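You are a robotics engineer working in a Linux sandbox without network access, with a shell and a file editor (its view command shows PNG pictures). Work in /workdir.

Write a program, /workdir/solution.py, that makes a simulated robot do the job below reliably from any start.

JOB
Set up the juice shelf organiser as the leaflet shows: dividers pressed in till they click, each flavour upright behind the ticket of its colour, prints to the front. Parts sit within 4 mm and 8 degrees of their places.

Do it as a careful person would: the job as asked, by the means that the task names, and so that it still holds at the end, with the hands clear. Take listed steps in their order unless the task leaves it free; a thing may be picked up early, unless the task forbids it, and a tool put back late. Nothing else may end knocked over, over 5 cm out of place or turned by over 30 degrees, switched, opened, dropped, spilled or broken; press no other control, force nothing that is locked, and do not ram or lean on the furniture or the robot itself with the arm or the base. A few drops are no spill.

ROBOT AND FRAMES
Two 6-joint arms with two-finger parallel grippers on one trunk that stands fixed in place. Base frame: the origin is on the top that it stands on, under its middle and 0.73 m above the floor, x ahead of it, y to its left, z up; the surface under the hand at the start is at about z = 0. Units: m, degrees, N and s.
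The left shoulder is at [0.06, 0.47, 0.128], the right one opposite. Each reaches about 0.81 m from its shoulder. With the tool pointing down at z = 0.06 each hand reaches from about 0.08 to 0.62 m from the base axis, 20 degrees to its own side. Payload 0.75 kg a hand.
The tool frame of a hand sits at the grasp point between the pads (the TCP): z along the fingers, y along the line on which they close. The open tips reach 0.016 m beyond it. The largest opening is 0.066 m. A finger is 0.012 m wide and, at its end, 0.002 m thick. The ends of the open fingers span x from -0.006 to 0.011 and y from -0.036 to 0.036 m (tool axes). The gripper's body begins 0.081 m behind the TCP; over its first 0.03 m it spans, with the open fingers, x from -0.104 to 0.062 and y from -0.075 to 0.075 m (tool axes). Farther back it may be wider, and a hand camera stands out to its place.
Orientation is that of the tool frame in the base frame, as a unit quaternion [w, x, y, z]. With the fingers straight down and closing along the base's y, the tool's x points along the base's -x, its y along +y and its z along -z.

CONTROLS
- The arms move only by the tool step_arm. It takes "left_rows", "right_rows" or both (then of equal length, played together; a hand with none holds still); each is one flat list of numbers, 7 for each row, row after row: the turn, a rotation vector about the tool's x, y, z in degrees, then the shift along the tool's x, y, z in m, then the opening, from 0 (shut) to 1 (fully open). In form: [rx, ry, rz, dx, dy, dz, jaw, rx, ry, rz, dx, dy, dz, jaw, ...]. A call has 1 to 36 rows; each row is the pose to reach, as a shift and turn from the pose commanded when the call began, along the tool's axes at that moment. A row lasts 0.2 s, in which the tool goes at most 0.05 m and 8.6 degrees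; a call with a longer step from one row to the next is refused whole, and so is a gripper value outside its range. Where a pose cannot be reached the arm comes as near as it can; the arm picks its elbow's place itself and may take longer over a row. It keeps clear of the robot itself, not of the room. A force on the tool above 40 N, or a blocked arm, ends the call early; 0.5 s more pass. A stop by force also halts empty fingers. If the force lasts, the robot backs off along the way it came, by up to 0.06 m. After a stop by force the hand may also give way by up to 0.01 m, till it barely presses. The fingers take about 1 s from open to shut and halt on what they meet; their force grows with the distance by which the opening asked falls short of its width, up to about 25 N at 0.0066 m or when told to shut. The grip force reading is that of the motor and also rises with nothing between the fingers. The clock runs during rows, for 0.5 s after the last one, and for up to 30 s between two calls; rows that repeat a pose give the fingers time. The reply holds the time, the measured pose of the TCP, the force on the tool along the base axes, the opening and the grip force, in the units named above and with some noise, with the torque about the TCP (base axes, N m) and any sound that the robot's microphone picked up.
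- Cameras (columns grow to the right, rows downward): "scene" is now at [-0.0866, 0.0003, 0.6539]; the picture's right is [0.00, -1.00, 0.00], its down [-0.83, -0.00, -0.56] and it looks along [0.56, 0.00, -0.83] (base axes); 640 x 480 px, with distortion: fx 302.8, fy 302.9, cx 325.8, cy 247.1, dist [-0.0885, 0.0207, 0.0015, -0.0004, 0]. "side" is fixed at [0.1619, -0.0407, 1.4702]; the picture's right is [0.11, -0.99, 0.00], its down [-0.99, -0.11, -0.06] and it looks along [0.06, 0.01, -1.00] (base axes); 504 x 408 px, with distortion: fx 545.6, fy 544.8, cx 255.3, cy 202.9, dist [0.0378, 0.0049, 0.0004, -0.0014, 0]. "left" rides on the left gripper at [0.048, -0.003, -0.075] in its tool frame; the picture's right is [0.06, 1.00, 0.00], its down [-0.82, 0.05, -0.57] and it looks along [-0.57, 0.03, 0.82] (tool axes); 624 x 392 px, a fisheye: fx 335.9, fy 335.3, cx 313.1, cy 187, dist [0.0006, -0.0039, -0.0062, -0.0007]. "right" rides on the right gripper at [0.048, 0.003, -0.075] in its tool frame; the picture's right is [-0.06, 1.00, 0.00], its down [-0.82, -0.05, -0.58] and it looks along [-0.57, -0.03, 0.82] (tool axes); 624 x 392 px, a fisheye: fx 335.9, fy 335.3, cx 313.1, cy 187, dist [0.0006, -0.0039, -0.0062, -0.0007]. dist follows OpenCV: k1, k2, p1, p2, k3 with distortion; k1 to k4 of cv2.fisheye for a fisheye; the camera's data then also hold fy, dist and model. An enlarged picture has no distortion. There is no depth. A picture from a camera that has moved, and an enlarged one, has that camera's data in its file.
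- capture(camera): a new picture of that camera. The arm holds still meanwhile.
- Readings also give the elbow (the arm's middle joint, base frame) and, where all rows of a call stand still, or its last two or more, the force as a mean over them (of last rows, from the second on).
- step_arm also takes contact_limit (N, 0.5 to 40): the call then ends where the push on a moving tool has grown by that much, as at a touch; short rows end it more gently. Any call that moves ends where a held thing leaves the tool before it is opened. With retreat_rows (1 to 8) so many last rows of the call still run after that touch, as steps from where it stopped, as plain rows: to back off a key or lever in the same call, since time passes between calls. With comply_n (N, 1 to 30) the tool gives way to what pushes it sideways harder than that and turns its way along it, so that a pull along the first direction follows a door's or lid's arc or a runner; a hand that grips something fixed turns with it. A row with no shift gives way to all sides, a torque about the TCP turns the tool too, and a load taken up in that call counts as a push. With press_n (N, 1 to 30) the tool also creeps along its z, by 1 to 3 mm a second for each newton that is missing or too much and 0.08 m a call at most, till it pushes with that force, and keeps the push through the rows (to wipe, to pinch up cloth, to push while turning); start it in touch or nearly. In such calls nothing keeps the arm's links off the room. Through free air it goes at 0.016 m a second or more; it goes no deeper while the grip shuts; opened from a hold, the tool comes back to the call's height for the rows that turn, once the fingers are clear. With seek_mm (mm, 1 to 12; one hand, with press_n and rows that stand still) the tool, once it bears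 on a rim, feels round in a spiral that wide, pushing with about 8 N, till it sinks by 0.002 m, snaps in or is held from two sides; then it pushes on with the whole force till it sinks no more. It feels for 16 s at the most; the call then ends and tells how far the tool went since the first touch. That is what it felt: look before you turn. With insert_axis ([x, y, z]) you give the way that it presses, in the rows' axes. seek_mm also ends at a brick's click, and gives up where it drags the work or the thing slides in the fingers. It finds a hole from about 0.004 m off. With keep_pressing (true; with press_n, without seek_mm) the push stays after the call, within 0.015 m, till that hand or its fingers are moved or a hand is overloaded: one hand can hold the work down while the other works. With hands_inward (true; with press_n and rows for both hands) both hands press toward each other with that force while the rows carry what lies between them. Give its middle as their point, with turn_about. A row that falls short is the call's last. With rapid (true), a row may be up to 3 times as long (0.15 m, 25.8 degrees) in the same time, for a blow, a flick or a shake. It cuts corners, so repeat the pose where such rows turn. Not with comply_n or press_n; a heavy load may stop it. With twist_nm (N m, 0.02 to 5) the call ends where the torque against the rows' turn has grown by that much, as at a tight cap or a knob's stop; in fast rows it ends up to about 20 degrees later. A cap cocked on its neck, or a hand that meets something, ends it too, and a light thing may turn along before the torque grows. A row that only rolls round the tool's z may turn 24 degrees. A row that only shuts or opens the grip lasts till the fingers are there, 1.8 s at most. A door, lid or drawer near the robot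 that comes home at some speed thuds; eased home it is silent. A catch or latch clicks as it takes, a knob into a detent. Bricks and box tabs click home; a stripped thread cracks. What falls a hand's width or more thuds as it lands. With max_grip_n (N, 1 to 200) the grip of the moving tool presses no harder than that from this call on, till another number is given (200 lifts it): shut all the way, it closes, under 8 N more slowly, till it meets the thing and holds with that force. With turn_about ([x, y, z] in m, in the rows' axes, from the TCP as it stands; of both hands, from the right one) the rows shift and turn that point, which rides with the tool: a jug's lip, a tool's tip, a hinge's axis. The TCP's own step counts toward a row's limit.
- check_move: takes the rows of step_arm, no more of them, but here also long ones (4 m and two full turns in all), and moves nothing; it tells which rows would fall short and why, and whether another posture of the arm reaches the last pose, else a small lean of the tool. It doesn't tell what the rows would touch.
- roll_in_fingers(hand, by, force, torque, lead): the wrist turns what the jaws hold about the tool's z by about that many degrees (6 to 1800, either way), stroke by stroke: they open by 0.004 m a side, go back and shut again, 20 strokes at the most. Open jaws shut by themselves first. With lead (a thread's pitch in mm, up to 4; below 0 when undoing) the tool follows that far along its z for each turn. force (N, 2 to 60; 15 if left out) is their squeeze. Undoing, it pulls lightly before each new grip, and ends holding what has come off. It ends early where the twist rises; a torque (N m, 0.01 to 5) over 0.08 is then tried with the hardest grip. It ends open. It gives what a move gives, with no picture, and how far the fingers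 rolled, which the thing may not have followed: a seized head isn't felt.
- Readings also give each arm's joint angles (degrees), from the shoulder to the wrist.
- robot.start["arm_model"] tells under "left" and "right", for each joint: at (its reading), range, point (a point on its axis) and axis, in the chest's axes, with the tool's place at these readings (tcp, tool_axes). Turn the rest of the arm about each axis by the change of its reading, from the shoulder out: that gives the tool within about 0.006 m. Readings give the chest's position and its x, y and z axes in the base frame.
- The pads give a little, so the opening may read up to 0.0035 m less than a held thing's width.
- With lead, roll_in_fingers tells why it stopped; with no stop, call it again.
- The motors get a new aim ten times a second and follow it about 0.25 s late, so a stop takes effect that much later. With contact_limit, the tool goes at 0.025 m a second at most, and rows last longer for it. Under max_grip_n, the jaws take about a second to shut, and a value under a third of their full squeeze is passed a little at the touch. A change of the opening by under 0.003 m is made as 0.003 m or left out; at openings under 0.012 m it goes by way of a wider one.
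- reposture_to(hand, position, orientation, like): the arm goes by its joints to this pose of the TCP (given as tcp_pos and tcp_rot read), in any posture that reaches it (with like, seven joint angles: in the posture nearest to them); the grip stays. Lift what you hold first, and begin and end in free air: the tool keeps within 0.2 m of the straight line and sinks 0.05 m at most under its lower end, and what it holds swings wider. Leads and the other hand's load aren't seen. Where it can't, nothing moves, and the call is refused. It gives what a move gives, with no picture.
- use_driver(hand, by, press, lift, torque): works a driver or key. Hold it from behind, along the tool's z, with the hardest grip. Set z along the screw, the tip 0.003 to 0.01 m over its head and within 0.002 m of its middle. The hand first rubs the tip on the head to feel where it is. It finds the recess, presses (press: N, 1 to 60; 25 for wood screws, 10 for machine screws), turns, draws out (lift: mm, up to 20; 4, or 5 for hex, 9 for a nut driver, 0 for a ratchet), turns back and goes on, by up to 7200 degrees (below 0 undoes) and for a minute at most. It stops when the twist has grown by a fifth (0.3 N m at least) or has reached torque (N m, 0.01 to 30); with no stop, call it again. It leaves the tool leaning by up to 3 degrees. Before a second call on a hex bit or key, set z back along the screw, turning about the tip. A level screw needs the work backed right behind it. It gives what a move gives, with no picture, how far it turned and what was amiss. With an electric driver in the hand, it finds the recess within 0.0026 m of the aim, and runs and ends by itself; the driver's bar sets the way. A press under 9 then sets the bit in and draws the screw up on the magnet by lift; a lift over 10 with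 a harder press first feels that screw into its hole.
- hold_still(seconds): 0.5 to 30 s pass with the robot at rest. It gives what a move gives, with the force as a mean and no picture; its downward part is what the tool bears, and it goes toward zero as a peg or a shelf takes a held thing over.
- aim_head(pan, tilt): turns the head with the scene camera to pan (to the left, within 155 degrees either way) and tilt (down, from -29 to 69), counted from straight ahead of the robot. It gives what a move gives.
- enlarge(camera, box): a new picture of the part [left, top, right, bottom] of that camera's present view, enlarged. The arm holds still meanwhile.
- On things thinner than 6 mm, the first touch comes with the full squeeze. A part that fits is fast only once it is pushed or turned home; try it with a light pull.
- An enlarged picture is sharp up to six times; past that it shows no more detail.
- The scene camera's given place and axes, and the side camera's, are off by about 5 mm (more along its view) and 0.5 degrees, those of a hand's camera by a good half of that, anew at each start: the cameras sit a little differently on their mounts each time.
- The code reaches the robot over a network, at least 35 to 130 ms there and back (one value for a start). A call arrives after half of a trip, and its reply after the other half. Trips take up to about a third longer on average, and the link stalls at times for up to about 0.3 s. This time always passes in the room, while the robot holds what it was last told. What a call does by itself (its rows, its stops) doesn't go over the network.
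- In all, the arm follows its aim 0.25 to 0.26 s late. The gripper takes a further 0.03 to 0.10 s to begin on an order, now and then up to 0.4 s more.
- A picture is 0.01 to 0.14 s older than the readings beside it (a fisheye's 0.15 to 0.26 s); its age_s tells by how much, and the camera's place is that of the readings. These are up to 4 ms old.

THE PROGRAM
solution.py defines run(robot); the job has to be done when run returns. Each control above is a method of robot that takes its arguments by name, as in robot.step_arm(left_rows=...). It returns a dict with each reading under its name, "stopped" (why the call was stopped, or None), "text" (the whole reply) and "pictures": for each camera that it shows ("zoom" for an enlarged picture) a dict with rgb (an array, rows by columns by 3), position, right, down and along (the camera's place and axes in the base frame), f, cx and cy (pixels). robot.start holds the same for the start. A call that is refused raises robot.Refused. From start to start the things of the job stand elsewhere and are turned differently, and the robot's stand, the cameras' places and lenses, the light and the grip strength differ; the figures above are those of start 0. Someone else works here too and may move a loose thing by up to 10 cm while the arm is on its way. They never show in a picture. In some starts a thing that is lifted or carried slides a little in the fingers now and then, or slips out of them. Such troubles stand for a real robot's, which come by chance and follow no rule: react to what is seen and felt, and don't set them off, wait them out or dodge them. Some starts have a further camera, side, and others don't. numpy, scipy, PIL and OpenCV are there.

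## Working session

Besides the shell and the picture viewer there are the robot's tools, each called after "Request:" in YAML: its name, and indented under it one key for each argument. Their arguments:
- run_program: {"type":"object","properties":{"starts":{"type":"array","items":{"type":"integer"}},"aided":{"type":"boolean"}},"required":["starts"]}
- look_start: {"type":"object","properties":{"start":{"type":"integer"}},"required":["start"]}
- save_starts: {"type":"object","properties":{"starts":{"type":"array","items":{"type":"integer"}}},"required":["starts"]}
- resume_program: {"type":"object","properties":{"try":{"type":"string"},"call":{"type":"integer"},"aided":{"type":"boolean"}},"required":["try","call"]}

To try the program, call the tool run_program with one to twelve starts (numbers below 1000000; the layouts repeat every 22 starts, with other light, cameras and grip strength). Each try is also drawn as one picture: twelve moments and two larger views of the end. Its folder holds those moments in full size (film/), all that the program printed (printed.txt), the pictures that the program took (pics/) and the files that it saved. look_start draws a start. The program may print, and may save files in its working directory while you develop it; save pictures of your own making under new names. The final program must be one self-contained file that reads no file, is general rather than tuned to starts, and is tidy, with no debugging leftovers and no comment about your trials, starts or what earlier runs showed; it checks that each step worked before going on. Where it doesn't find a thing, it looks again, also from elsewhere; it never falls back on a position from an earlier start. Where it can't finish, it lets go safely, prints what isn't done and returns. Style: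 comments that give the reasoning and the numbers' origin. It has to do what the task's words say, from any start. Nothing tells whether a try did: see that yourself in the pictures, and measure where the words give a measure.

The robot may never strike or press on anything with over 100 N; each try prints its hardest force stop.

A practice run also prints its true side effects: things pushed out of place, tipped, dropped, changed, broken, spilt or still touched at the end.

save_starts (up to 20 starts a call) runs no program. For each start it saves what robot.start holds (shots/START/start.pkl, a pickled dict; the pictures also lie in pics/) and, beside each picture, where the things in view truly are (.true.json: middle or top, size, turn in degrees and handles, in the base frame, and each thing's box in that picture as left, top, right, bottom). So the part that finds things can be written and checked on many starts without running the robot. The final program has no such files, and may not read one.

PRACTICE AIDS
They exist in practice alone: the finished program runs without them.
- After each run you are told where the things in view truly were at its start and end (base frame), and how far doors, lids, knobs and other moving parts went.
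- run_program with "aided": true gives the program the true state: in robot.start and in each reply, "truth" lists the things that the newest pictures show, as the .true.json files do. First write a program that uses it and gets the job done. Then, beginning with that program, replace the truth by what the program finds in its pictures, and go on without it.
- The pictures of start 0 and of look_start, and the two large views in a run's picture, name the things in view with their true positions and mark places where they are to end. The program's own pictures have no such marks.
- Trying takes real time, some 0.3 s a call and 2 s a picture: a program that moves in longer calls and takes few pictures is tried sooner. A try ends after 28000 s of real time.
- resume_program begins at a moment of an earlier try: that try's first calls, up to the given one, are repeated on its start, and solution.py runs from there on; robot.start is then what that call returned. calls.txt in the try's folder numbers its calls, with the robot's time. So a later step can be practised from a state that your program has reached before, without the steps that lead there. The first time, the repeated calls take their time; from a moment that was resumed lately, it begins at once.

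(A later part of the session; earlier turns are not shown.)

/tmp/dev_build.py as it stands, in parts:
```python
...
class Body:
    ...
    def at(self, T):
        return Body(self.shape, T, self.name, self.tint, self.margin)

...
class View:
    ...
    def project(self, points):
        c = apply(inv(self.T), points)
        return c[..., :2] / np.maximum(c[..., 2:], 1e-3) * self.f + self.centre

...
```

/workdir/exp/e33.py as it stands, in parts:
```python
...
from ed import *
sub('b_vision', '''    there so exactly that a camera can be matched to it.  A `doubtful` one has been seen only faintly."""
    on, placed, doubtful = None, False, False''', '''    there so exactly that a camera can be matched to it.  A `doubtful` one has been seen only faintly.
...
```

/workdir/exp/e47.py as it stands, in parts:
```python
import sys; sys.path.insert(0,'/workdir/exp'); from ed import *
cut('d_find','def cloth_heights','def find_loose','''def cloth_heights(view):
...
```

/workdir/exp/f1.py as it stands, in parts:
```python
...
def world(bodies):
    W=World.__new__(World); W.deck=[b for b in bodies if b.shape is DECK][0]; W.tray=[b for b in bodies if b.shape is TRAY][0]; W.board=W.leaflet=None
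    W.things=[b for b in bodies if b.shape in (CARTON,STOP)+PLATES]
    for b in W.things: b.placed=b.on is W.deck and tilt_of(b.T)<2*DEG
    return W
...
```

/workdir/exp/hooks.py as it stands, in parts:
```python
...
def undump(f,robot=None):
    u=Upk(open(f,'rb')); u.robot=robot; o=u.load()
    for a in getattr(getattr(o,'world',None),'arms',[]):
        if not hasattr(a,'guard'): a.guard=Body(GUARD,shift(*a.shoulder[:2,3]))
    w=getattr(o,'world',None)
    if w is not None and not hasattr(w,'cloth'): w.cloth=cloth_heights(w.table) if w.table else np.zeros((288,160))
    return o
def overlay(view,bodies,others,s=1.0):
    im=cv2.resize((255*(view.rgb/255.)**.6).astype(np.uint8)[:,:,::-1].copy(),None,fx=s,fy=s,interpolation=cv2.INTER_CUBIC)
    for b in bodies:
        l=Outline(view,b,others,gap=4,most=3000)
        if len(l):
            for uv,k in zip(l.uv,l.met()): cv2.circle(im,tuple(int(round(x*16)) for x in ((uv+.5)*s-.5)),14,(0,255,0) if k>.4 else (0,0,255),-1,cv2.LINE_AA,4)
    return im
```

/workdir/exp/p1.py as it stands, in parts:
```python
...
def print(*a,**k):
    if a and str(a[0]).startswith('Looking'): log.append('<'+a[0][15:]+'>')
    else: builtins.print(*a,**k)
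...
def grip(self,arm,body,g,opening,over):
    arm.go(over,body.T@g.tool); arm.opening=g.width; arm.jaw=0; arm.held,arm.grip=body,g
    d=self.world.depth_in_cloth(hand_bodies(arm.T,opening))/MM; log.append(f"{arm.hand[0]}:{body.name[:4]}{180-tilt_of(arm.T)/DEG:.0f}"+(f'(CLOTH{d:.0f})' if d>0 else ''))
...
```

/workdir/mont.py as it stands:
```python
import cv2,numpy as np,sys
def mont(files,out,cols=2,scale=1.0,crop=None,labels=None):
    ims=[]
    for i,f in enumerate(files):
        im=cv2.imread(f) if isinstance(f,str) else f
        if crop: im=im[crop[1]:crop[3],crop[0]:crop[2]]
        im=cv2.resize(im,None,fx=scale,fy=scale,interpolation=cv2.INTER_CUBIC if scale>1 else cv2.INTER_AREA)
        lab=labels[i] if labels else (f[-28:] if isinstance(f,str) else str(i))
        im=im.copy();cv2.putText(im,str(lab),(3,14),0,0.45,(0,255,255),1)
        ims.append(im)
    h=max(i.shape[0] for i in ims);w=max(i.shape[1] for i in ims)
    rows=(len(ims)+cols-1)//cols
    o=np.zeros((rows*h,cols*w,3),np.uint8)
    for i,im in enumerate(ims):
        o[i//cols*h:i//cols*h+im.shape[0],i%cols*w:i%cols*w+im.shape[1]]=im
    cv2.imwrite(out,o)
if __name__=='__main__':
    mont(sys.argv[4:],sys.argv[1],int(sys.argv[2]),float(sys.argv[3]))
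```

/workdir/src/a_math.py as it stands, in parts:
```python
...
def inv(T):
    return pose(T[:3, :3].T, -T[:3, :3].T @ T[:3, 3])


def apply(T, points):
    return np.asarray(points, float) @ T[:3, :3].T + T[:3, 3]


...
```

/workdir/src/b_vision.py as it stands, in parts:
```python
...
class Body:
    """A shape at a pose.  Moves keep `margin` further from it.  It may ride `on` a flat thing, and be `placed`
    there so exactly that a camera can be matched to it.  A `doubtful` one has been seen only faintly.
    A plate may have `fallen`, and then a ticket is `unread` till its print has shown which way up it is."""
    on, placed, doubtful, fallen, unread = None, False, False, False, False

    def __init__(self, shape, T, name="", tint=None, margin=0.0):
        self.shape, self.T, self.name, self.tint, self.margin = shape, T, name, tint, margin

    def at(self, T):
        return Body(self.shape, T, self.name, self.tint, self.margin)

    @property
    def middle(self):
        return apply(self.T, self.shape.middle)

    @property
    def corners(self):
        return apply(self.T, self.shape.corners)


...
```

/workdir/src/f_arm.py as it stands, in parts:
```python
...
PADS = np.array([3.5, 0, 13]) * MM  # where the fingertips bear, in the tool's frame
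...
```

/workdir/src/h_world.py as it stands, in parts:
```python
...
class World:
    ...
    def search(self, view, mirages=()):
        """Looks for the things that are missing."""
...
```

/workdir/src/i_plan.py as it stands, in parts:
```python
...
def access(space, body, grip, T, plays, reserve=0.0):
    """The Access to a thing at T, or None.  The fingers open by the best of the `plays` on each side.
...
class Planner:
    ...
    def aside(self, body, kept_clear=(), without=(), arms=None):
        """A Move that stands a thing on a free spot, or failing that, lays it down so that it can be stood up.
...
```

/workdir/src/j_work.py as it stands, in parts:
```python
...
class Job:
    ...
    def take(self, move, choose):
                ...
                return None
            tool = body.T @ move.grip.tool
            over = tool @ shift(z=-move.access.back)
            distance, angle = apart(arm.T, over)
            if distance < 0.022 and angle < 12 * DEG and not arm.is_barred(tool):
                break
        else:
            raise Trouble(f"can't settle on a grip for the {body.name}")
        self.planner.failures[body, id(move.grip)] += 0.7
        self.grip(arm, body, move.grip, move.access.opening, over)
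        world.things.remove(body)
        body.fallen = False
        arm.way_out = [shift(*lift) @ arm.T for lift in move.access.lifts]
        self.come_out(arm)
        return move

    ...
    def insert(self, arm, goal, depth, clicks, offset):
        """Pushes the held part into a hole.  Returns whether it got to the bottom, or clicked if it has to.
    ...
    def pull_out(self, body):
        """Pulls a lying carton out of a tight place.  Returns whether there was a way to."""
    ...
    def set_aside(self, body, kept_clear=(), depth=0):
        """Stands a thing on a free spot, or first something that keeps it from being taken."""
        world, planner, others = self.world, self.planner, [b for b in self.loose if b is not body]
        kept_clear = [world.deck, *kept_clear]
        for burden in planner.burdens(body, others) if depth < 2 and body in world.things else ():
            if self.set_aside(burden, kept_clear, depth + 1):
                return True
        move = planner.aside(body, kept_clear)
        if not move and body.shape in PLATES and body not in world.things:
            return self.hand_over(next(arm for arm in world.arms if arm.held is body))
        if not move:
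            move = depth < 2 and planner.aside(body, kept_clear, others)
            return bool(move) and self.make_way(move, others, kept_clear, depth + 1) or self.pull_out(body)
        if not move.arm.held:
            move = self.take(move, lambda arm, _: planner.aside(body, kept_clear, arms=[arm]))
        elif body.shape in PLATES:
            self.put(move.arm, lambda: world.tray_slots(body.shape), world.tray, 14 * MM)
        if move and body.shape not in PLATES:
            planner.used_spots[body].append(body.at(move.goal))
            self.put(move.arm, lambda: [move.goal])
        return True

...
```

View /workdir/v/a.jpg

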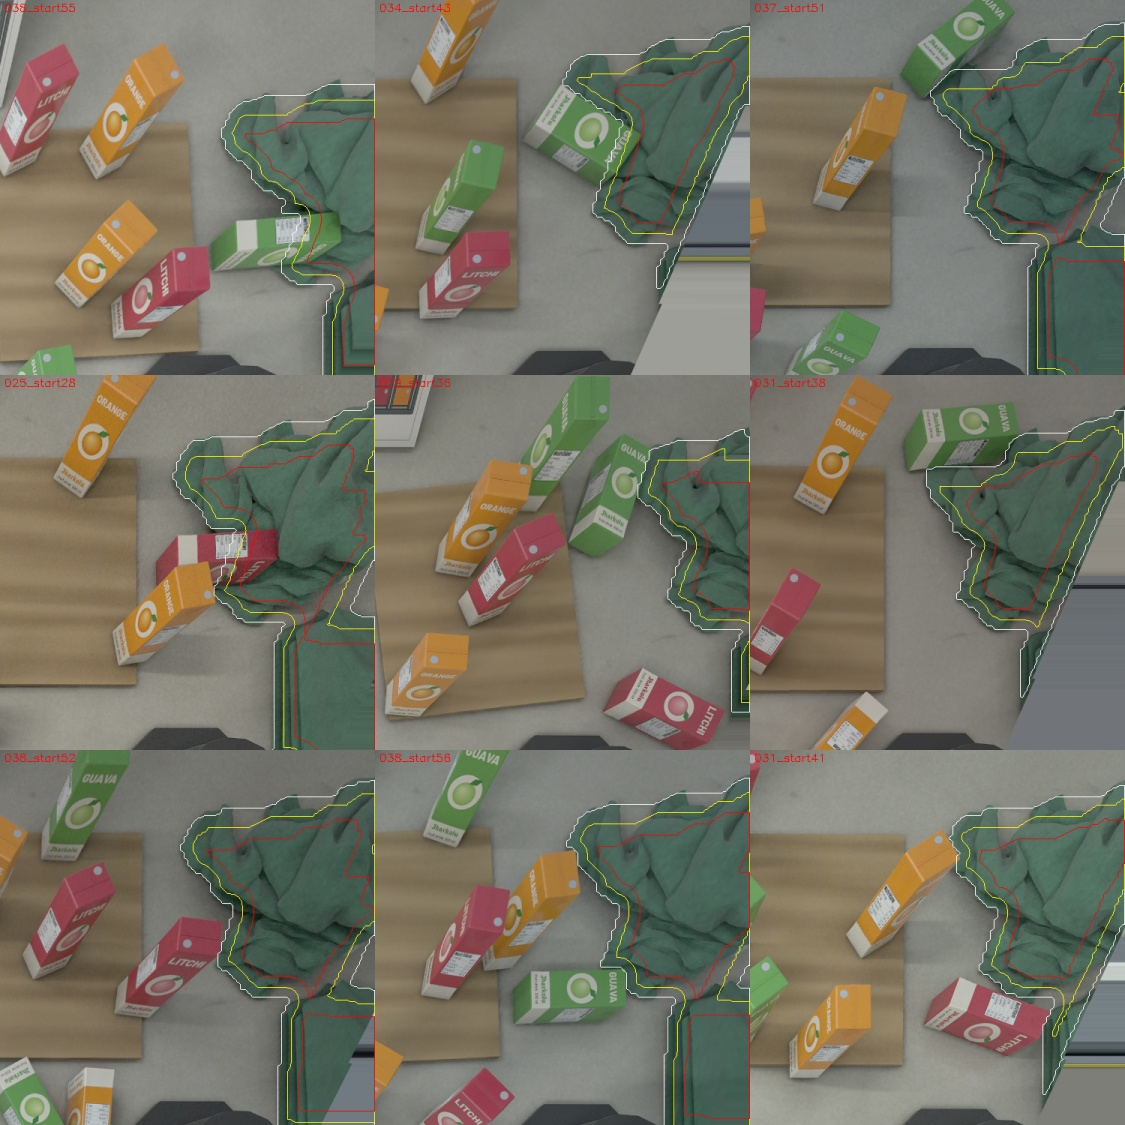

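```bash
cd /workdir && python3 - <<'E'
import sys; sys.path.insert(0,'/workdir/exp'); from ed import *
sub('b_vision','''till its print has shown which way up it is."""
    on, placed, doubtful, fallen, unread = None, False, False, False, False''','''till its print has shown which way up it is.
    `misses` counts the grips on it that have failed in a row."""
    on, placed, doubtful, fallen, unread, misses = None, False, False, False, False, 0''')
sub('j_work','''        self.planner.failures[body, id(move.grip)] += 0.7
        self.grip(arm, body, move.grip, move.access.opening, over)
        world.things.remove(body)
        body.fallen = False
''','''        self.planner.failures[body, id(move.grip)] += 0.7
        body.misses += 1
        self.grip(arm, body, move.grip, move.access.opening, over)
        world.things.remove(body)
        body.fallen, body.misses = False, 0
''')
sub('j_work','''        move = planner.aside(body, kept_clear)
        if not move and body.shape''','''        if body.misses % 2 and self.pull_out(body):  # something that the cameras don't tell of may lie against it
            return True
        move = planner.aside(body, kept_clear)
        if not move and body.shape''')
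E
cat mk; ./mk 7000
```

```text
#!/bin/sh
# ./mk [LIMIT_S] [RESUME_SNAPSHOT] [STOP_AT] : dev build with logging
cd /workdir; cat src/*.py exp/hooks.py > solution.py
echo "LIMIT=${1:-9000}; RESUME='${2:+/workdir/}$2'; STOP_AT='$3'" >> solution.py; cat exp/tail.py >> solution.py
./py -c "compile(open('solution.py').read(),'s','exec')"
```

Request:
run_program:
  starts: [77,65,50,60]
  aided: true

```text
start 77: the program ran to its end; ended at 1447 s after 679 calls; force stops 0; side effects: none; picture: runs/039_start77/film.png
truly, at the start (base frame, m): lane deck middle [0.287, -0.06, 0.008], turned 84.0 degrees; back stop middle [0.372, 0.258, 0.045], turned 32.0 degrees; back stop middle [0.495, 0.201, 0.018], turned 118.0 degrees; back stop middle [0.274, 0.258, 0.045], turned -51.0 degrees; guava shelf ticket middle [0.215, 0.23, 0.031], turned -90.0 degrees; litchi shelf ticket middle [0.215, 0.38, 0.031], turned -90.0 degrees; orange shelf ticket middle [0.215, 0.305, 0.031], turned -90.0 degrees; guava drink carton middle [0.107, -0.24, 0.06], turned 10.0 degrees; litchi drink carton middle [0.209, -0.379, 0.068], turned 3.0 degrees; orange drink carton middle [0.255, -0.315, 0.068], turned 43.0 degrees; guava drink carton middle [0.297, -0.554, 0.028], turned 92.0 degrees; litchi drink carton middle [0.425, -0.233, 0.068], turned 117.0 degrees; orange drink carton middle [0.422, -0.347, 0.068], turned -151.0 degrees; lane divider middle [0.385, 0.41, 0.034], turned -90.0 degrees; lane divider middle [0.385, 0.374, 0.034], turned -90.0 degrees; lane divider middle [0.385, 0.338, 0.034], turned -90.0 degrees
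truly, at the end (base frame, m): lane deck middle [0.231, -0.005, 0.008], turned 167.0 degrees; back stop middle [0.223, -0.038, 0.042], turned 168.0 degrees; back stop middle [0.159, -0.024, 0.042], turned 167.0 degrees; back stop middle [0.287, -0.054, 0.042], turned 168.0 degrees; guava shelf ticket middle [0.309, 0.045, 0.027], turned 167.0 degrees; litchi shelf ticket middle [0.245, 0.06, 0.027], turned 167.0 degrees; orange shelf ticket middle [0.181, 0.075, 0.027], turned 167.0 degrees; guava drink carton middle [0.296, -0.018, 0.076], turned 168.0 degrees; litchi drink carton middle [0.23, -0.005, 0.076], turned 167.0 degrees; orange drink carton middle [0.175, 0.05, 0.076], turned 168.0 degrees; guava drink carton middle [0.305, 0.023, 0.076], turned 168.0 degrees; litchi drink carton middle [0.241, 0.036, 0.076], turned 168.0 degrees; orange drink carton middle [0.167, 0.009, 0.076], turned 167.0 degrees; lane divider middle [0.134, 0.017, 0.03], turned 167.0 degrees; lane divider middle [0.199, 0.003, 0.03], turned 167.0 degrees; lane divider middle [0.263, -0.012, 0.03], turned 167.0 degrees
Looking again: the fingers missed the guava carton
Looking again: the fingers missed the guava carton
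Looking again: the fingers missed the guava carton
Looking again: the fingers missed the guava carton
The organiser is set up.
calls 679 robot 1446 s wall 4967 s mem 708 MB

start 65: the program ran to its end; ended at 1364 s after 621 calls; force stops 0; side effects: none; picture: runs/039_start65/film.png
truly, at the start (base frame, m): lane deck middle [0.368, 0.048, 0.008], turned -93.0 degrees; back stop middle [0.539, 0.338, 0.016], turned 123.0 degrees; back stop middle [0.352, 0.34, 0.044], turned -64.0 degrees; back stop middle [0.332, 0.261, 0.044], turned 93.0 degrees; guava shelf ticket middle [0.252, 0.311, 0.031], turned -90.0 degrees; litchi shelf ticket middle [0.253, 0.461, 0.031], turned -90.0 degrees; orange shelf ticket middle [0.252, 0.386, 0.031], turned -90.0 degrees; guava drink carton middle [0.315, -0.294, 0.068], turned -13.0 degrees; litchi drink carton middle [0.225, -0.299, 0.068], turned 92.0 degrees; orange drink carton middle [0.17, -0.173, 0.06], turned 164.0 degrees; guava drink carton middle [0.427, -0.475, 0.024], turned -32.0 degrees; litchi drink carton middle [0.521, -0.056, 0.019], turned 176.0 degrees; orange drink carton middle [0.513, -0.295, 0.068], turned -58.0 degrees; lane divider middle [0.423, 0.49, 0.034], turned -90.0 degrees; lane divider middle [0.422, 0.454, 0.034], turned -90.0 degrees; lane divider middle [0.422, 0.418, 0.034], turned -90.0 degrees
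truly, at the end (base frame, m): lane deck middle [0.225, -0.002, 0.008], turned -176.0 degrees; back stop middle [0.162, -0.042, 0.042], turned -176.0 degrees; back stop middle [0.228, -0.038, 0.042], turned -176.0 degrees; back stop middle [0.293, -0.033, 0.042], turned -176.0 degrees; guava shelf ticket middle [0.286, 0.068, 0.027], turned -176.0 degrees; litchi shelf ticket middle [0.22, 0.063, 0.027], turned -176.0 degrees; orange shelf ticket middle [0.154, 0.059, 0.027], turned -176.0 degrees; guava drink carton middle [0.291, 0.004, 0.076], turned -176.0 degrees; litchi drink carton middle [0.225, -0.002, 0.076], turned -176.0 degrees; orange drink carton middle [0.159, -0.008, 0.076], turned -176.0 degrees; guava drink carton middle [0.288, 0.044, 0.076], turned -177.0 degrees; litchi drink carton middle [0.223, 0.038, 0.076], turned -176.0 degrees; orange drink carton middle [0.156, 0.034, 0.076], turned -176.0 degrees; lane divider middle [0.126, -0.01, 0.03], turned -176.0 degrees; lane divider middle [0.192, -0.005, 0.03], turned -176.0 degrees; lane divider middle [0.257, 0.0, 0.03], turned -176.0 degrees
The organiser is set up.
calls 621 robot 1363 s wall 2411 s mem 669 MB

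start 50: the program ran to its end; ended at 1809 s after 826 calls; force stops 0; side effects: none; picture: runs/039_start50/film.png
truly, at the start (base frame, m): lane deck middle [0.303, 0.094, 0.008], turned 13.0 degrees; back stop middle [0.441, 0.35, 0.045], turned -35.0 degrees; back stop middle [0.359, 0.214, 0.022], turned 16.0 degrees; back stop middle [0.45, 0.21, 0.014], turned -37.0 degrees; guava shelf ticket middle [0.256, 0.284, 0.031], turned -79.0 degrees; litchi shelf ticket middle [0.227, 0.432, 0.031], turned -79.0 degrees; orange shelf ticket middle [0.242, 0.358, 0.031], turned -79.0 degrees; guava drink carton middle [0.106, -0.159, 0.06], turned 100.0 degrees; litchi drink carton middle [0.178, -0.15, 0.06], turned -27.0 degrees; orange drink carton middle [0.27, -0.394, 0.068], turned -170.0 degrees; guava drink carton middle [0.464, -0.064, 0.019], turned -28.0 degrees; litchi drink carton middle [0.371, -0.493, 0.027], turned 91.0 degrees; orange drink carton middle [0.493, -0.323, 0.068], turned 55.0 degrees; lane divider middle [0.388, 0.493, 0.034], turned -79.0 degrees; lane divider middle [0.395, 0.458, 0.034], turned -79.0 degrees; lane divider middle [0.402, 0.423, 0.034], turned -79.0 degrees
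truly, at the end (base frame, m): lane deck middle [0.237, 0.04, 0.008], turned 7.0 degrees; back stop middle [0.233, 0.075, 0.042], turned 8.0 degrees; back stop middle [0.168, 0.066, 0.042], turned 7.0 degrees; back stop middle [0.299, 0.082, 0.042], turned 7.0 degrees; guava shelf ticket middle [0.179, -0.034, 0.027], turned 7.0 degrees; litchi shelf ticket middle [0.245, -0.027, 0.027], turned 7.0 degrees; orange shelf ticket middle [0.31, -0.018, 0.027], turned 7.0 degrees; guava drink carton middle [0.171, 0.03, 0.076], turned 7.0 degrees; litchi drink carton middle [0.237, 0.039, 0.076], turned 8.0 degrees; orange drink carton middle [0.303, 0.048, 0.076], turned 7.0 degrees; guava drink carton middle [0.176, -0.011, 0.076], turned 7.0 degrees; litchi drink carton middle [0.244, 0.0, 0.076], turned 7.0 degrees; orange drink carton middle [0.306, 0.006, 0.076], turned 8.0 degrees; lane divider middle [0.336, 0.052, 0.03], turned 7.0 degrees; lane divider middle [0.27, 0.044, 0.03], turned -173.0 degrees; lane divider middle [0.205, 0.036, 0.03], turned -173.0 degrees
Looking again: stopped in row 6 (right hand): the held thing left the tool; the commanded pose is now the measured one
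Looking again: the litchi carton isn't where it was
Looking again: the litchi carton isn't where it was
Looking again: the litchi carton isn't where it was
Looking again: stopped in row 8 (right hand): the held thing left the tool; the commanded pose is now the measured one
The organiser is set up.
calls 826 robot 1807 s wall 4677 s mem 711 MB

start 60: the program ran to its end; ended at 1275 s after 563 calls; force stops 0; side effects: none; picture: runs/039_start60/film.png
truly, at the start (base frame, m): lane deck middle [0.286, 0.014, 0.008], turned 88.0 degrees; back stop middle [0.322, 0.358, 0.044], turned 70.0 degrees; back stop middle [0.336, 0.208, 0.036], turned -134.0 degrees; back stop middle [0.47, 0.208, 0.036], turned 164.0 degrees; guava shelf ticket middle [0.25, 0.326, 0.031], turned -96.0 degrees; litchi shelf ticket middle [0.266, 0.475, 0.031], turned -96.0 degrees; orange shelf ticket middle [0.258, 0.4, 0.031], turned -96.0 degrees; guava drink carton middle [0.168, -0.145, 0.06], turned -175.0 degrees; litchi drink carton middle [0.268, -0.234, 0.068], turned -30.0 degrees; orange drink carton middle [0.143, -0.333, 0.024], turned 41.0 degrees; guava drink carton middle [0.547, -0.497, 0.021], turned 5.0 degrees; litchi drink carton middle [0.494, -0.165, 0.068], turned -117.0 degrees; orange drink carton middle [0.481, -0.312, 0.068], turned 61.0 degrees; lane divider middle [0.438, 0.487, 0.034], turned -96.0 degrees; lane divider middle [0.434, 0.451, 0.034], turned -96.0 degrees; lane divider middle [0.43, 0.415, 0.034], turned -96.0 degrees
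truly, at the end (base frame, m): lane deck middle [0.228, 0.001, 0.008], turned 166.0 degrees; back stop middle [0.283, -0.049, 0.042], turned 166.0 degrees; back stop middle [0.156, -0.017, 0.042], turned 166.0 degrees; back stop middle [0.219, -0.033, 0.042], turned 165.0 degrees; guava shelf ticket middle [0.308, 0.049, 0.027], turned 166.0 degrees; litchi shelf ticket middle [0.244, 0.065, 0.033], turned 166.0 degrees; orange shelf ticket middle [0.18, 0.081, 0.027], turned 166.0 degrees; guava drink carton middle [0.294, -0.016, 0.076], turned 166.0 degrees; litchi drink carton middle [0.238, 0.041, 0.076], turned 166.0 degrees; orange drink carton middle [0.174, 0.058, 0.076], turned 168.0 degrees; guava drink carton middle [0.303, 0.025, 0.076], turned 166.0 degrees; litchi drink carton middle [0.228, 0.001, 0.076], turned 165.0 degrees; orange drink carton middle [0.164, 0.019, 0.076], turned 166.0 degrees; lane divider middle [0.132, 0.025, 0.03], turned 166.0 degrees; lane divider middle [0.196, 0.009, 0.03], turned 166.0 degrees; lane divider middle [0.26, -0.007, 0.03], turned 166.0 degrees
The organiser is set up.
calls 563 robot 1272 s wall 1616 s mem 749 MB
```

```bash
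cd /workdir; grep -n "ticket" runs/039_start60/log.txt | cut -c1-200; echo; ./ev 039_start77 | cut -c1-200 | tail -30
```

```text
107:246 558  look_at guava ticket [0.1 -1.8 0.1 -0.0 -0.1 -0.1] share 0.79
108:247 558 grip left guava ticket [255.6 327.4 31.1] at [0.0 0.0 32.0] w 4 lean 0 open 22
111:256 581  in_hand guava ticket [0.8 -0.0 0.1 -0.2 0.9 -0.1] share 0.58 views 1 open 2.7 [-64.2 -85.9 56.6] TRUE [-63.8 -87.0 57.0] yaw 0 tilt 0
114:262 600  lower guava ticket True [315.9 54.0 4.0] lean 1 [-0.1 1.0 -0.3 0.2 0.2 -0.2] [-66.1 -65.1 26.7] TRUE [-65.8 -66.9 27.0] yaw 0 tilt 0
117:266 603  check guava ticket True 0.0 mm 0.0 deg [-66.0 -66.0 27.0] TRUE [-64.8 -66.7 27.0] yaw 0 tilt 0
120:268 611  look_at litchi ticket [-0.6 0.2 -0.0 -0.0 -0.0 -0.1] share 0.78
121:269 611 grip left litchi ticket [270.1 477.4 31.0] at [0.0 0.0 32.0] w 4 lean 0 open 22
124:278 635  in_hand litchi ticket [5.4 0.1 -4.1 -0.1 -3.5 0.2] share 0.41 views 1 open 2.7 [3.5 -87.1 54.4] TRUE [1.2 -87.3 59.0] yaw 0 tilt 0
128:291 669  lower litchi ticket True [251.9 68.6 4.0] lean 4 [0.3 3.0 3.5 0.6 0.2 -0.0] [0.4 -63.2 30.5] TRUE [-3.2 -65.7 36.0] yaw 0 tilt 8
133:298 681  check litchi ticket True 0.0 mm 0.0 deg [-0.0 -66.0 27.0] TRUE [-0.0 -66.0 33.0] yaw 0 tilt 15
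136:300 686  look_at orange ticket [0.4 -0.2 0.3 -0.0 -0.2 0.0] share 0.80
137:301 686 grip left orange ticket [262.6 402.4 31.3] at [0.0 0.0 32.0] w 4 lean 10 open 22
140:310 710  in_hand orange ticket [-0.3 0.1 -0.3 -0.3 1.0 0.0] share 0.63 views 1 open 2.7 [66.2 -85.4 56.1] TRUE [65.7 -85.7 57.0] yaw 0 tilt 0
143:315 726  lower orange ticket True [188.0 82.3 4.0] lean 11 [-0.4 0.9 -0.3 0.2 0.1 0.1] [65.7 -65.2 26.7] TRUE [65.0 -66.3 27.0] yaw 0 tilt 0
146:319 730  check orange ticket True 0.0 mm 0.0 deg [66.0 -66.0 27.0] TRUE [65.9 -66.0 27.0] yaw 0 tilt 0

370  check back guava True 2.1 mm 0.8 [-67.0 0.2] TRUE [-66.3 -2.0]
398  check back litchi True 2.6 mm 0.4 [0.8 1.4] TRUE [1.0 0.2]
427  check back orange True 2.6 mm 0.7 [65.9 1.5] TRUE [65.5 0.8]
440  : the fingers missed the guava
464  : the fingers missed the guava
597  check front guava True 1.6 mm 0.7 [-65.8 -42.1] TRUE [-65.8 -43.9]
634  check front litchi True 0.2 mm 0.1 [-0.1 -41.1] TRUE [-0.5 -42.2]
666  check front orange True 1.7 mm 0.5 [67.5 -40.6] TRUE [66.9 -41.0]
679  The organiser is set up.
```

```bash
cd /workdir && sed -n 119,135p runs/039_start60/log.txt | cut -c1-220; ls runs/039_start60/dbg | awk '$0>="0266" && $0<"0301"' | tr '\n' ' '; sed -n 268,298p runs/039_start60/calls.txt | cut -c1-150; cat exp/tail.py
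```

```text
268 611  look tray [-0.5 0.1 0.0 0.0 0.0 -0.1] local [-0.2 -0.1 0.4 -0.1 0.1 -0.0] sup 0.91 315
268 611  look_at litchi ticket [-0.6 0.2 -0.0 -0.0 -0.0 -0.1] share 0.78
269 611 grip left litchi ticket [270.1 477.4 31.0] at [0.0 0.0 32.0] w 4 lean 0 open 22
275 624  gripped 2.7 [0.0 0.3 0.9 0.0 0.1 -0.0]
278 635  look deck [-0.3 -0.2 0.0 0.0 0.0 -0.1] local [0.2 -0.4 0.1 -0.3 -0.2 -0.0] sup 0.82 433
278 635  in_hand litchi ticket [5.4 0.1 -4.1 -0.1 -3.5 0.2] share 0.41 views 1 open 2.7 [3.5 -87.1 54.4] TRUE [1.2 -87.3 59.0] yaw 0 tilt 0
288 662    f 0 [-1.1 2.2 5.8 0.4 -0.1 0.1] [3.7 -8.9 -1.7]
289 664    f 5 [-0.0 2.7 3.9 0.5 0.3 -0.0] [-0.8 0.9 15.2]
290 667    f 12 [0.4 2.7 3.4 0.5 0.2 -0.0] [-5.9 5.0 15.4]
291 669  lower litchi ticket True [251.9 68.6 4.0] lean 4 [0.3 3.0 3.5 0.6 0.2 -0.0] [0.4 -63.2 30.5] TRUE [-3.2 -65.7 36.0] yaw 0 tilt 8
294 674  look deck [-0.1 1.7 0.0 0.0 0.0 -0.5] local [0.1 -0.1 -0.2 -0.1 -0.0 -0.0] sup 0.84 346
295 674  sight 0.27 2
297 681  look deck [0.0 1.0 0.0 0.0 0.0 0.0] local [0.2 -0.4 0.3 -0.1 -0.0 0.1] sup 0.84 443
298 681  sight 0.24 2
298 681  check litchi ticket True 0.0 mm 0.0 deg [-0.0 -66.0 27.0] TRUE [-0.0 -66.0 33.0] yaw 0 tilt 15
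298 681 -- snap
300 686  look tray [0.4 -0.2 0.0 0.0 0.0 -0.0] local [0.1 -0.2 0.7 -0.1 0.0 0.0] sup 0.89 246
0266_check0.jpg 0266_check1.jpg 0268_at.pkl 0268_at0.jpg 0278_hand.pkl 0278_hand0.jpg 0295_check.pkl 0295_check0.jpg 0295_check1.jpg 0298_check.pkl 0298_check0.jpg 0298_check1.jpg 0300_at.pkl 0300_at0.jpg 268 611.6 s enlarge
269 611.9 s check_move
270 613.9 s step_arm
271 616.2 s step_arm
272 618.5 s step_arm
273 620.7 s step_arm
274 623.0 s step_arm
275 624.4 s step_arm
276 626.9 s step_arm
277 634.7 s step_arm
278 634.9 s enlarge
279 639.0 s step_arm
280 641.1 s step_arm
281 643.1 s step_arm
282 645.3 s step_arm
283 647.3 s step_arm
284 650.0 s step_arm
285 652.0 s step_arm
286 654.1 s step_arm
287 656.2 s step_arm
288 661.9 s step_arm
289 664.5 s step_arm
290 667.2 s step_arm
291 669.3 s step_arm
292 671.4 s step_arm
293 674.1 s step_arm
294 674.2 s enlarge
295 674.5 s enlarge
296 681.0 s step_arm
297 681.2 s enlarge
298 681.5 s enlarge
# ---- dev only: logging
class Proxy:
    def __init__(s,r,n=0): s.r=r; s.n=n; s.start=r.start; s.Refused=r.Refused; s.t=0; s.truth=[]
    def __getattr__(s,k):
        f=getattr(s.r,k)
        def call(**a):
            s.n+=1
            try: out=f(**a)
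            except s.Refused as e: L('REFUSED',k,str(e)[:300]); raise
            s.t=out.get('time',s.t); s.truth=out.get('truth') or s.truth
            if out.get('stopped'): L('STOPPED',k,out['stopped'][:200])
            for l in out['text'].splitlines():
                if l.startswith('heard'): L(l[:80])
            return out
        return call
def L(*a):
    with open('log.txt','a') as h: h.write('%d %.0f '%(R.n,R.t)+' '.join('%.2f'%x if isinstance(x,float) else str(x) for x in a)+'\n')
def V(d): return '['+' '.join('%.1f'%x for x in d)+']'
def D6(A,B): return V(between(np.eye(4),inv(A)@B)/np.array([MM]*3+[DEG]*3))
def shot(tag,views,bodies,others):
    for k,v in enumerate(views): cv2.imwrite(f'dbg/{R.n:04d}_{tag}{k}.jpg',overlay(v,bodies,others))
def hook(cls,name):
    def deco(g):
        f=getattr(cls,name); setattr(cls,name,lambda *a,**k:g(f,*a,**k))
    return deco
def true_in_deck(body):
    d=[t for t in R.truth if t['name']=='lane deck']; c=[t for t in R.truth if np.linalg.norm(np.array(t.get('centre',[9,9,9]))-body.middle)<.02]
    if not d or not c: return ''
    D=flat_pose(*d[0]['centre'][:2],0,d[0]['yaw']*DEG)
    return 'TRUE '+V(apply(inv(D),c[0]['centre'])/MM)+' yaw %.0f tilt %s'%(wrap((c[0]['yaw']-d[0]['yaw'])*DEG)/DEG,c[0].get('tilt'))
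@hook(World,'look')
def _(f,W,arm,flat=None,point=None):
    T=flat and flat.T; pic=Arm.picture
    def keep(*a): W.last=pic(*a); return W.last
    Arm.picture=keep
    try: v=f(W,arm,flat,point)
    except Trouble:
        dump((W.last,W.bodies(),flat),f'dbg/{R.n:04d}_lookfail.pkl'); shot('lookfail',[W.last],[flat],W.bodies()); raise
    finally: Arm.picture=pic
    if flat: L(' look',flat.name,D6(T,flat.T),'local',D6(arm.modelled(arm.q),arm.T),'sup %.2f %d'%(v.share,support([v],flat,W.bodies(),1.6)[1]))
    return v
@hook(World,'look_at')
def _(f,W,arm,b):
    T=b.T
    try: return f(W,arm,b)
    finally:
        L(' look_at',b.name,D6(T,b.T),'share %.2f'%evidence([W.last],b.at(b.T),W.bodies(b))[1]); shot('at',[W.last],[b],W.bodies()); dump((W.last,W.bodies(b),b,T),f'dbg/{R.n:04d}_at.pkl')
@hook(World,'look_in_hand')
def _(f,W,arm,views):
    g=arm.grip; s=f(W,arm,views); b=arm.held
    L(' in_hand',b.name,D6(inv(g.tool),inv(arm.grip.tool)),'share',s,'views',len(views),'open %.1f'%(arm.opening/MM),held_truth(W,arm)); shot('hand',views,[b.at(arm.T@inv(arm.grip.tool))],W.bodies()); dump((views,W.bodies(),b,arm.T,g,arm.grip,W.deck,arm.opening),f'dbg/{R.n:04d}_hand.pkl')
    return s
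@hook(Job,'grip')
def _(f,J,arm,b,g,o,over):
    L('grip',arm.hand,b.name,V(b.middle/MM),'at',V(apply(g.tool,PADS)/MM),'w %.0f lean %.0f open %.0f'%(g.width/MM,180-tilt_of(b.T@g.tool)/DEG,o/MM))
    try: return f(J,arm,b,g,o,over)
    finally: L(' gripped %.1f'%(arm.opening/MM),D6(b.T@g.tool,arm.T))
GOAL=[None]
@hook(Arm,'follow')
def _(f,arm,*legs,**k):
    try: return f(arm,*legs,**k)
    finally:
        G=GOAL[0]
        if G is not None and k.get('push') is not None: L('   f',k['push'],D6(G,arm.T@inv(arm.grip.tool)),V(arm.reply[arm.hand+'_force']))
def _low(f,J,arm,goal,*a):
    GOAL[0]=goal
    try: r=f(J,arm,goal,*a)
    finally: GOAL[0]=None
    L(' lower',arm.held.name,r is not None and r is not False and bool(np.any(r)),V(goal[:3,3]/MM),'lean %.0f'%(180-tilt_of(arm.T)/DEG),D6(goal,arm.T@inv(arm.grip.tool)),held_truth(J.world,arm)); return r
hook(Job,'insert')(_low); hook(Job,'set_down')(_low)
@hook(World,'search')
def _(f,W,view,*a):
    m=list(W.missing); f(W,view,*a)
    if m and view is not W.table: shot('hunt',[view],W.things,W.bodies()); dump((view,W.bodies(),m),f'dbg/{R.n:04d}_hunt.pkl')
    if m and W.deck.on is None and len(m)<9: L(' search',[(b.name,V(b.middle/MM),'%.0f'%(tilt_of(b.T)/DEG),'%.2f'%evidence([view],b,W.bodies())[1]) for b in m if b not in W.missing],len(W.missing))
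@hook(Job,'check')
def _(f,J,seat,b,arm=None):
    try: return f(J,seat,b,arm)
    finally:
        d,a=seat.error(J.world.deck,b); L(' check',seat.name,seat.part is b,'%.1f mm %.1f deg'%(d/MM,a/DEG),V(apply(inv(J.world.deck.T),b.middle)/MM),true_in_deck(b))
_bo=best_of
def best_of(views,*a,**k):
    global VIEWS; VIEWS=views; return _bo(views,*a,**k)
@hook(Job,'sight')
def _(f,J,arm,seat,b):
    s=f(J,arm,seat,b); W=J.world; L(' sight %.2f'%s,len(VIEWS)); shot('check',VIEWS,[b,W.deck],W.bodies())
    if b.shape is CARTON or s<.35: dump((VIEWS,W.bodies(),b,true_in_deck(b)),f'dbg/{R.n:04d}_check.pkl')
    return s
def held_truth(W,arm):
    b=arm.held.at(arm.T@inv(arm.grip.tool)); return V(apply(inv(W.deck.T),b.middle)/MM)+' '+true_in_deck(b)
@hook(World,'survey')
def _(f,W):
    try: return f(W)
    finally:
        L('survey missing',[b.name for b in W.missing]); shot('survey',[W.table],W.bodies(),W.bodies()); dump((W.table,W.bodies()),f'dbg/{R.n:04d}_survey.pkl')
@hook(World,'first_survey')
def _(f,W):
    f(W); L('first deck',V(W.deck.T[:2,3]/MM),'%.0f tray'%(yaw_of(W.deck.T)/DEG),V(W.tray.T[:2,3]/MM),'missing',[b.name for b in W.missing],W.lanes,[b.tint for b in W.things if b.shape is TICKET]); shot('survey',[W.table],W.bodies(),W.bodies())
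@hook(World,'calibrate')
def _(f,W,arm):
    f(W,arm); L('calibrated',arm.hand,len(arm.sightings),V(arm.errors[:6]/DEG),'cam',D6(np.eye(4),arm.camera_error))
@hook(Job,'to_do')
def _(f,J):
    if sys._getframe(2).f_code.co_name=='work' and R.n!=getattr(R,'last',-1):
        R.last=R.n
        t,J.world.table=J.world.table,None; fl,J.planner.failures=J.planner.failures,collections.Counter()
        dump(J,f'snap/{R.n}.pkl'); J.world.table=t; J.planner.failures=fl; L('-- snap')
        if time.time()-T0>LIMIT or STOP_AT and f(J)[0].name==STOP_AT: raise SystemError('dev limit')
    return f(J)
_print=print
def print(*a):
    L('PRINT',*a); _print(*a); e=sys.exc_info()[1]
    if isinstance(e,ValueError): L(traceback.format_exc()[-700:])
_run=run
def run(robot):
    global R,T0
    T0=time.time(); os.makedirs('dbg',exist_ok=True); os.makedirs('snap',exist_ok=True); R=Proxy(robot,int(os.path.basename(RESUME)[:-4]) if RESUME else 0)
    try:
        if RESUME:
            cv2.setNumThreads(1); J=undump(RESUME,R); J.work((Trouble,R.Refused,ValueError)); print('Not done:',[s.name for s in J.to_do()])
        else: _run(R)
    except Exception: L(traceback.format_exc()); _print(traceback.format_exc()[-500:])
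    import resource; _print('calls',R.n,'robot %.0f s wall %.0f s mem %d MB'%(R.t,time.time()-T0,resource.getrusage(0).ru_maxrss/1024))
@hook(Job,'hand_over')
def _(f,J,g):
    b=g.held; r=f(J,g); t=J.world.other(g); L('handover',b.name,r,t.held and (V(apply(t.grip.tool,PADS)/MM),t.grip.final,'%.1f'%(t.opening/MM))); return r
@hook(Job,'show')
def _(f,J,arm):
    g=arm.grip; f(J,arm); L('show',arm.held.name,'unread',arm.held.unread,D6(g.tool,arm.grip.tool),arm.grip.final); shot('show',VIEWS,[arm.held.at(arm.T@arm.load.T)],[])
@hook(Arm,'is_barred')
def _(f,arm,T):
    r=f(arm,T)
    if r: L('BARRED',arm.hand,V(T[:3,3]/MM),arm.guard.margin/MM)
    return r
@hook(Job,'pull_out')
def _(f,J,body):
    r=f(J,body); L('PULL',body.name,r); return r
```

```bash
cd /workdir && cat > exp/s17.py <<'E'
from dev import *
d='runs/039_start60/dbg/'
ims=[]
for f in ('0278_hand','0298_check','0295_check'):
    o=undump(d+f+'.pkl',None); views=o[0]
    if 'hand' in f: b=o[2].at(o[3]@inv(o[5].tool))
    else: b=o[2]
    for v in views[:2 if '298' in f else 1]:
        im=overlay(v,[b],o[1]+[b],2.0); c=(v.project(b.middle)*2).astype(int)
        im=cv2.copyMakeBorder(im,300,300,300,300,0); ims.append(im[c[1]+300-200:c[1]+300+200,c[0]+300-250:c[0]+300+250])
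cv2.imwrite('v/a.jpg',np.vstack([np.hstack(ims[:2]),np.hstack(ims[2:4])]))
E
./py exp/s17.py; sed -n '/^def best_of/,/^def turn_dot/p' src/d_find.py;  sed -n '/^def evidence/,/^def unstead/p' src/d_find.py
```

```text
def best_of(views, body, starts, others, beliefs, reaches=(10, 6, 4, 3, 3)):
    """Fits a body's edges from each of some poses, and leaves it at the best fit, whose share is returned.
    Its tint isn't used: close up, faces mirror what is around them."""
    others, found = [b for b in others if b is not body], []
    for T in starts:
        trial = Body(body.shape, T)
        held_to = beliefs(trial)
        align(views, [trial], others, [trial], held_to, reaches, most=250)
        total, share = evidence(views, trial, others)
        doubt = sum(np.sum(errors(trial.T) ** 2) for _, errors in held_to)
        found.append((total - 1.5 * MM * doubt, share, trial.T))
    _, share, body.T = max(found, key=lambda f: f[0])
    return share


def in_slot(body):
    return body.shape in PLATES and tilt_of(body.T) < 8 * DEG and not body.fallen


def fit_in_hole(views, body, T, others, metres=0.7 * MM):
    """Fits a part that stands in a hole at T.  That holds its foot, but a slot's play lets a plate lean by 5 degrees."""
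    upright, along = flat_pose(*T[:3, 3], yaw_of(T)), np.eye(3)[body.shape.corners.max(0)[:2].argmax()]
    starts = [upright @ turn(along, a * DEG) for a in ((0, -2, 2, -4, 4) if body.shape in PLATES else (0,))]
    return best_of(views, body, starts, others, lambda b: [near_to(b, b.T, metres, 0.6 * DEG)], (6, 4, 3, 3))


def turn_dot_back(view, carton, others):
def evidence(views, body, others):
    """How much the pictures speak for a loose thing's pose, and that as a share of the most that they could."""
    total = most = 0.0
    for view in views:
        line = Outline(view, body, others, gap=3)
        if len(line):
            chance = np.where(line.plain, CHANCE_PLAIN, CHANCE_CREASE)
            within = max(1.3, 0.4 * MM * view.f / np.linalg.norm(body.middle - view.T[:3, 3]))
            total += line.length @ (line.met(within) - chance)
            most += line.length @ (1 - chance)
            if body.tint == "new" or body.tint and body.shape is not TICKET:
                agreed, seen = tint_agreement(view, body, others)
                sights, _, _, areas = aspects(body.shape)
                area = seen * TINT_WORTH * areas[(sights @ body.T[:3, :3].T @ (view.T[:3, 3] - body.middle)).argmax()]
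                total, most = total + area * (agreed - 0.5), most + area * 0.5
    return total, total / (most + 0.02)


def unsteadiness(body, supports):
```

View /workdir/v/a.jpg

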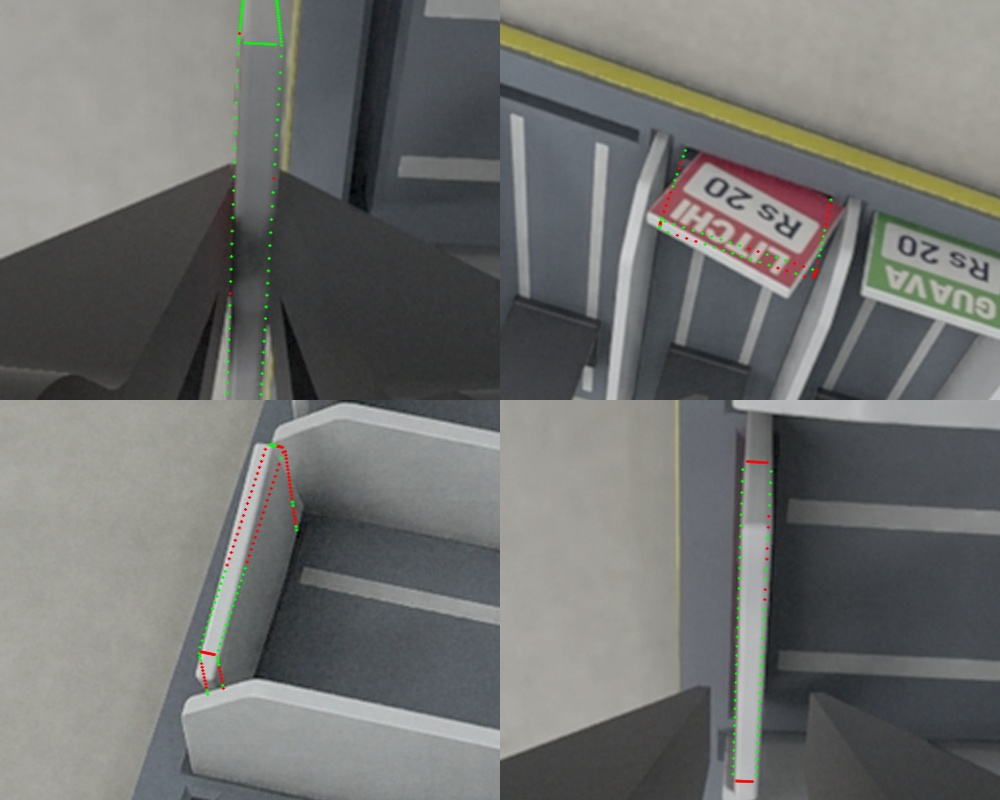

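```bash
cd /workdir && cat > exp/s18.py <<'E'
import glob,re,collections,numpy as np
S=collections.defaultdict(list); H=collections.defaultdict(list)
for f in sorted(glob.glob('runs/0[23][0-9]_*/log.txt')):
    if int(f[5:8])<28: continue
    ss=[]
    for l in open(f):
        w=l.split()
        if len(w)>3 and w[2]=='sight': ss.append(float(w[3]))
        if len(w)>3 and w[2]=='check':
            k=next(x for x in('divider','stop','ticket','carton') if x in l)
            if ss and ' True ' in l: S[k,len(ss)].append((ss[-1],f[5:16],w[0]))
            ss=[]
        if len(w)>3 and w[2]=='in_hand' and 'ticket' in l:
            d=[float(x) for x in l[l.index('[')+1:l.index(']')].split()]; sh=float(l.split('share ')[1].split()[0])
            m=re.search(r'\[([^\]]*)\] TRUE \[([^\]]*)\] yaw \S+ tilt (\S+)',l)
            if m:
                e=np.array(m[1].split(),float)-np.array(m[2].split(),float); H['t'].append((sh,d,e,m[3],f[5:16],w[0]))
for k in sorted(S):
    v=sorted(S[k]); print(k,len(v),np.percentile([x[0] for x in v],[5,25,50]).round(2),v[:4])
T=H['t']; print(len(T),np.percentile([t[0] for t in T],[5,25,50]))
for t in T:
    if max(abs(t[1][0]),abs(t[1][2]),abs(t[1][4]))>2.2 or np.abs(t[2]).max()>2.4: print(t[0],t[1],t[2].round(1),*t[3:])
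E
python3 exp/s18.py; cat > exp/s17.py <<'E'
from dev import *
o=undump('runs/039_start60/dbg/0278_hand.pkl',None); v=o[0][0]
a=overlay(v,[o[2].at(o[3]@inv(o[4].tool))],o[1],1.5); b=overlay(v,[],[],1.5); c=overlay(v,[o[2].at(o[3]@inv(o[5].tool))],o[1],1.5)
print(a.shape); x=int(v.project(apply(o[3],PADS))[0]*1.5)
cv2.imwrite('v/a.jpg',np.hstack([i[:,x-130:x+130] for i in (b,a,c)]))
E
./py exp/s17.py
```

```text
('carton', 1) 147 [0.46 0.52 0.57] [(0.37, '038_start56', '435'), (0.39, '034_start47', '533'), (0.4, '034_start44', '392'), (0.41, '029_start37', '551')]
('carton', 2) 7 [0.54 0.61 0.62] [(0.52, '038_start56', '683'), (0.6, '028_start33', '450'), (0.62, '038_start56', '468'), (0.62, '039_start50', '813')]
('divider', 1) 146 [0.56 0.68 0.74] [(0.53, '038_start55', '149'), (0.54, '029_start37', '172'), (0.54, '039_start65', '181'), (0.55, '034_start47', '138')]
('stop', 1) 95 [0.45 0.52 0.57] [(0.35, '039_start50', '263'), (0.43, '029_start34', '208'), (0.43, '032_start20', '307'), (0.43, '039_start77', '267')]
('ticket', 1) 80 [0.54 0.69 0.76] [(0.33, '028_start32', '271'), (0.5, '031_start38', '255'), (0.52, '033_start25', '500'), (0.52, '037_start51', '377')]
('ticket', 2) 4 [0.32 0.66 0.8 ] [(0.24, '039_start60', '298'), (0.8, '034_start43', '318'), (0.81, '028_start31', '353'), (0.81, '028_start31', '492')]
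143 [0.451 0.53  0.6  ]
0.73 [0.3, 0.0, -4.5, 0.1, -0.9, 0.2] [ 0.1  0.  -0.2] 1 028_start31 335
0.73 [0.5, 0.1, -2.4, 0.0, 1.0, 0.2] [-0.8  1.8 -0.5] 1 028_start31 477
0.74 [-0.2, -0.0, -3.7, -0.0, -0.3, 0.1] [-0.3 -0.3 -1.3] 1 028_start31 504
0.75 [-0.1, 0.0, -3.4, -0.1, 0.0, 0.1] [-0.2 -0.6 -0.3] 1 029_start35 283
0.48 [-1.4, -0.1, -0.5, 0.1, 0.2, 0.1] [-1.1 -0.1  4.9] 1 029_start35 307
0.54 [-0.1, 0.0, -0.4, 0.1, -0.6, 0.1] [-1.1 -0.7  5.4] 0 029_start35 320
0.49 [0.3, 0.0, -0.3, 0.0, -0.3, 0.0] [-1.2  0.1  5.3] 0 029_start35 331
0.56 [0.1, -0.0, -0.1, -0.0, -0.1, 0.0] [-1.7 -1.1  4.6] 0 029_start35 344
0.53 [0.3, 0.0, 0.1, 0.0, 0.5, -0.1] [-0.8  0.3  3.1] 0 029_start35 368
0.52 [-0.2, -0.0, -0.1, 0.0, -0.5, 0.0] [-1.4  0.8  4.4] 0 029_start35 380
0.55 [0.1, 0.0, 0.0, -0.0, -0.2, 0.0] [0.3 1.  4.1] 1 029_start35 391
0.61 [0.8, 0.1, -5.3, -0.1, 0.4, -0.2] [ 0.5  1.1 -2.1] 0 029_start35 402
0.5 [-0.5, -0.0, -5.5, -0.1, 0.3, -0.1] [ 0.7 -0.4 -4.3] 0 031_start41 303
0.66 [-2.5, -0.1, -1.9, 0.0, 1.6, -0.1] [ 0.7 -0.7  0.8] 3 032_start16 379
0.71 [2.0, 0.1, 3.0, -0.0, -1.3, 0.0] [ 1.2  2.1 -0.4] 55 032_start16 618
0.65 [2.9, 0.0, 0.7, -0.1, -1.5, 0.1] [ 0.2  1.4 -0.4] 56 032_start16 752
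0.62 [3.2, -0.0, 2.5, -0.0, -0.1, -0.1] [ 0.4 -0.5 -0.5] 55 032_start16 800
0.69 [-1.1, -0.0, 2.5, 0.1, -0.1, 0.1] [ 0.7  0.4 -0.1] 20 032_start16 816
0.6 [4.1, -0.3, 3.4, 0.0, -0.8, -0.1] [-0.9 -1.5  4.4] 55 032_start16 848
0.66 [-4.0, 0.1, -0.1, -0.0, 0.2, -0.3] [-0.1  0.  -0.5] 54 032_start16 863
0.65 [1.6, 0.2, 3.6, 0.2, -0.4, -0.0] [ 0.3  0.8 -0.7] 89 032_start16 939
0.67 [1.4, -0.1, -0.5, 0.0, -2.5, 0.1] [-0.3 -0.6 -0.4] 57 032_start16 954
0.63 [2.7, 0.1, 0.8, 0.1, 0.8, -0.1] [-1.  -1.2  0.1] 53 032_start16 984
0.58 [0.6, -0.3, -5.8, -0.0, 0.3, 0.2] [-2.6 -2.6 -6.2] 41 032_start16 1078
0.67 [-0.0, 0.1, -2.8, 0.2, 0.4, 0.2] [0.3 1.4 1. ] 145 032_start2/ 419
0.63 [-1.7, -0.1, -0.8, 0.0, -0.6, -0.0] [ 0.1  1.7 -2.8] 0 033_start25 468
0.48 [2.0, -0.3, -10.4, -0.0, 2.2, 0.1] [  4.1  -0.7 -10.8] 0 034_start44 332
0.72 [-1.0, 0.1, -5.3, 0.0, 0.1, 0.1] [ 0.3 -0.4  0.1] 0 037_start67 313
0.52 [0.2, -0.1, -4.9, -0.1, -0.8, -0.0] [-0.1 -0.2 -1.1] 0 038_start55 419
0.45 [-0.5, -0.1, -3.5, -0.3, -0.1, 0.1] [-0.2 -0.7 -1.1] 0 038_start56 297
0.41 [5.4, 0.1, -4.1, -0.1, -3.5, 0.2] [ 2.3  0.2 -4.6] 0 039_start60 278
(936, 936, 3)
```

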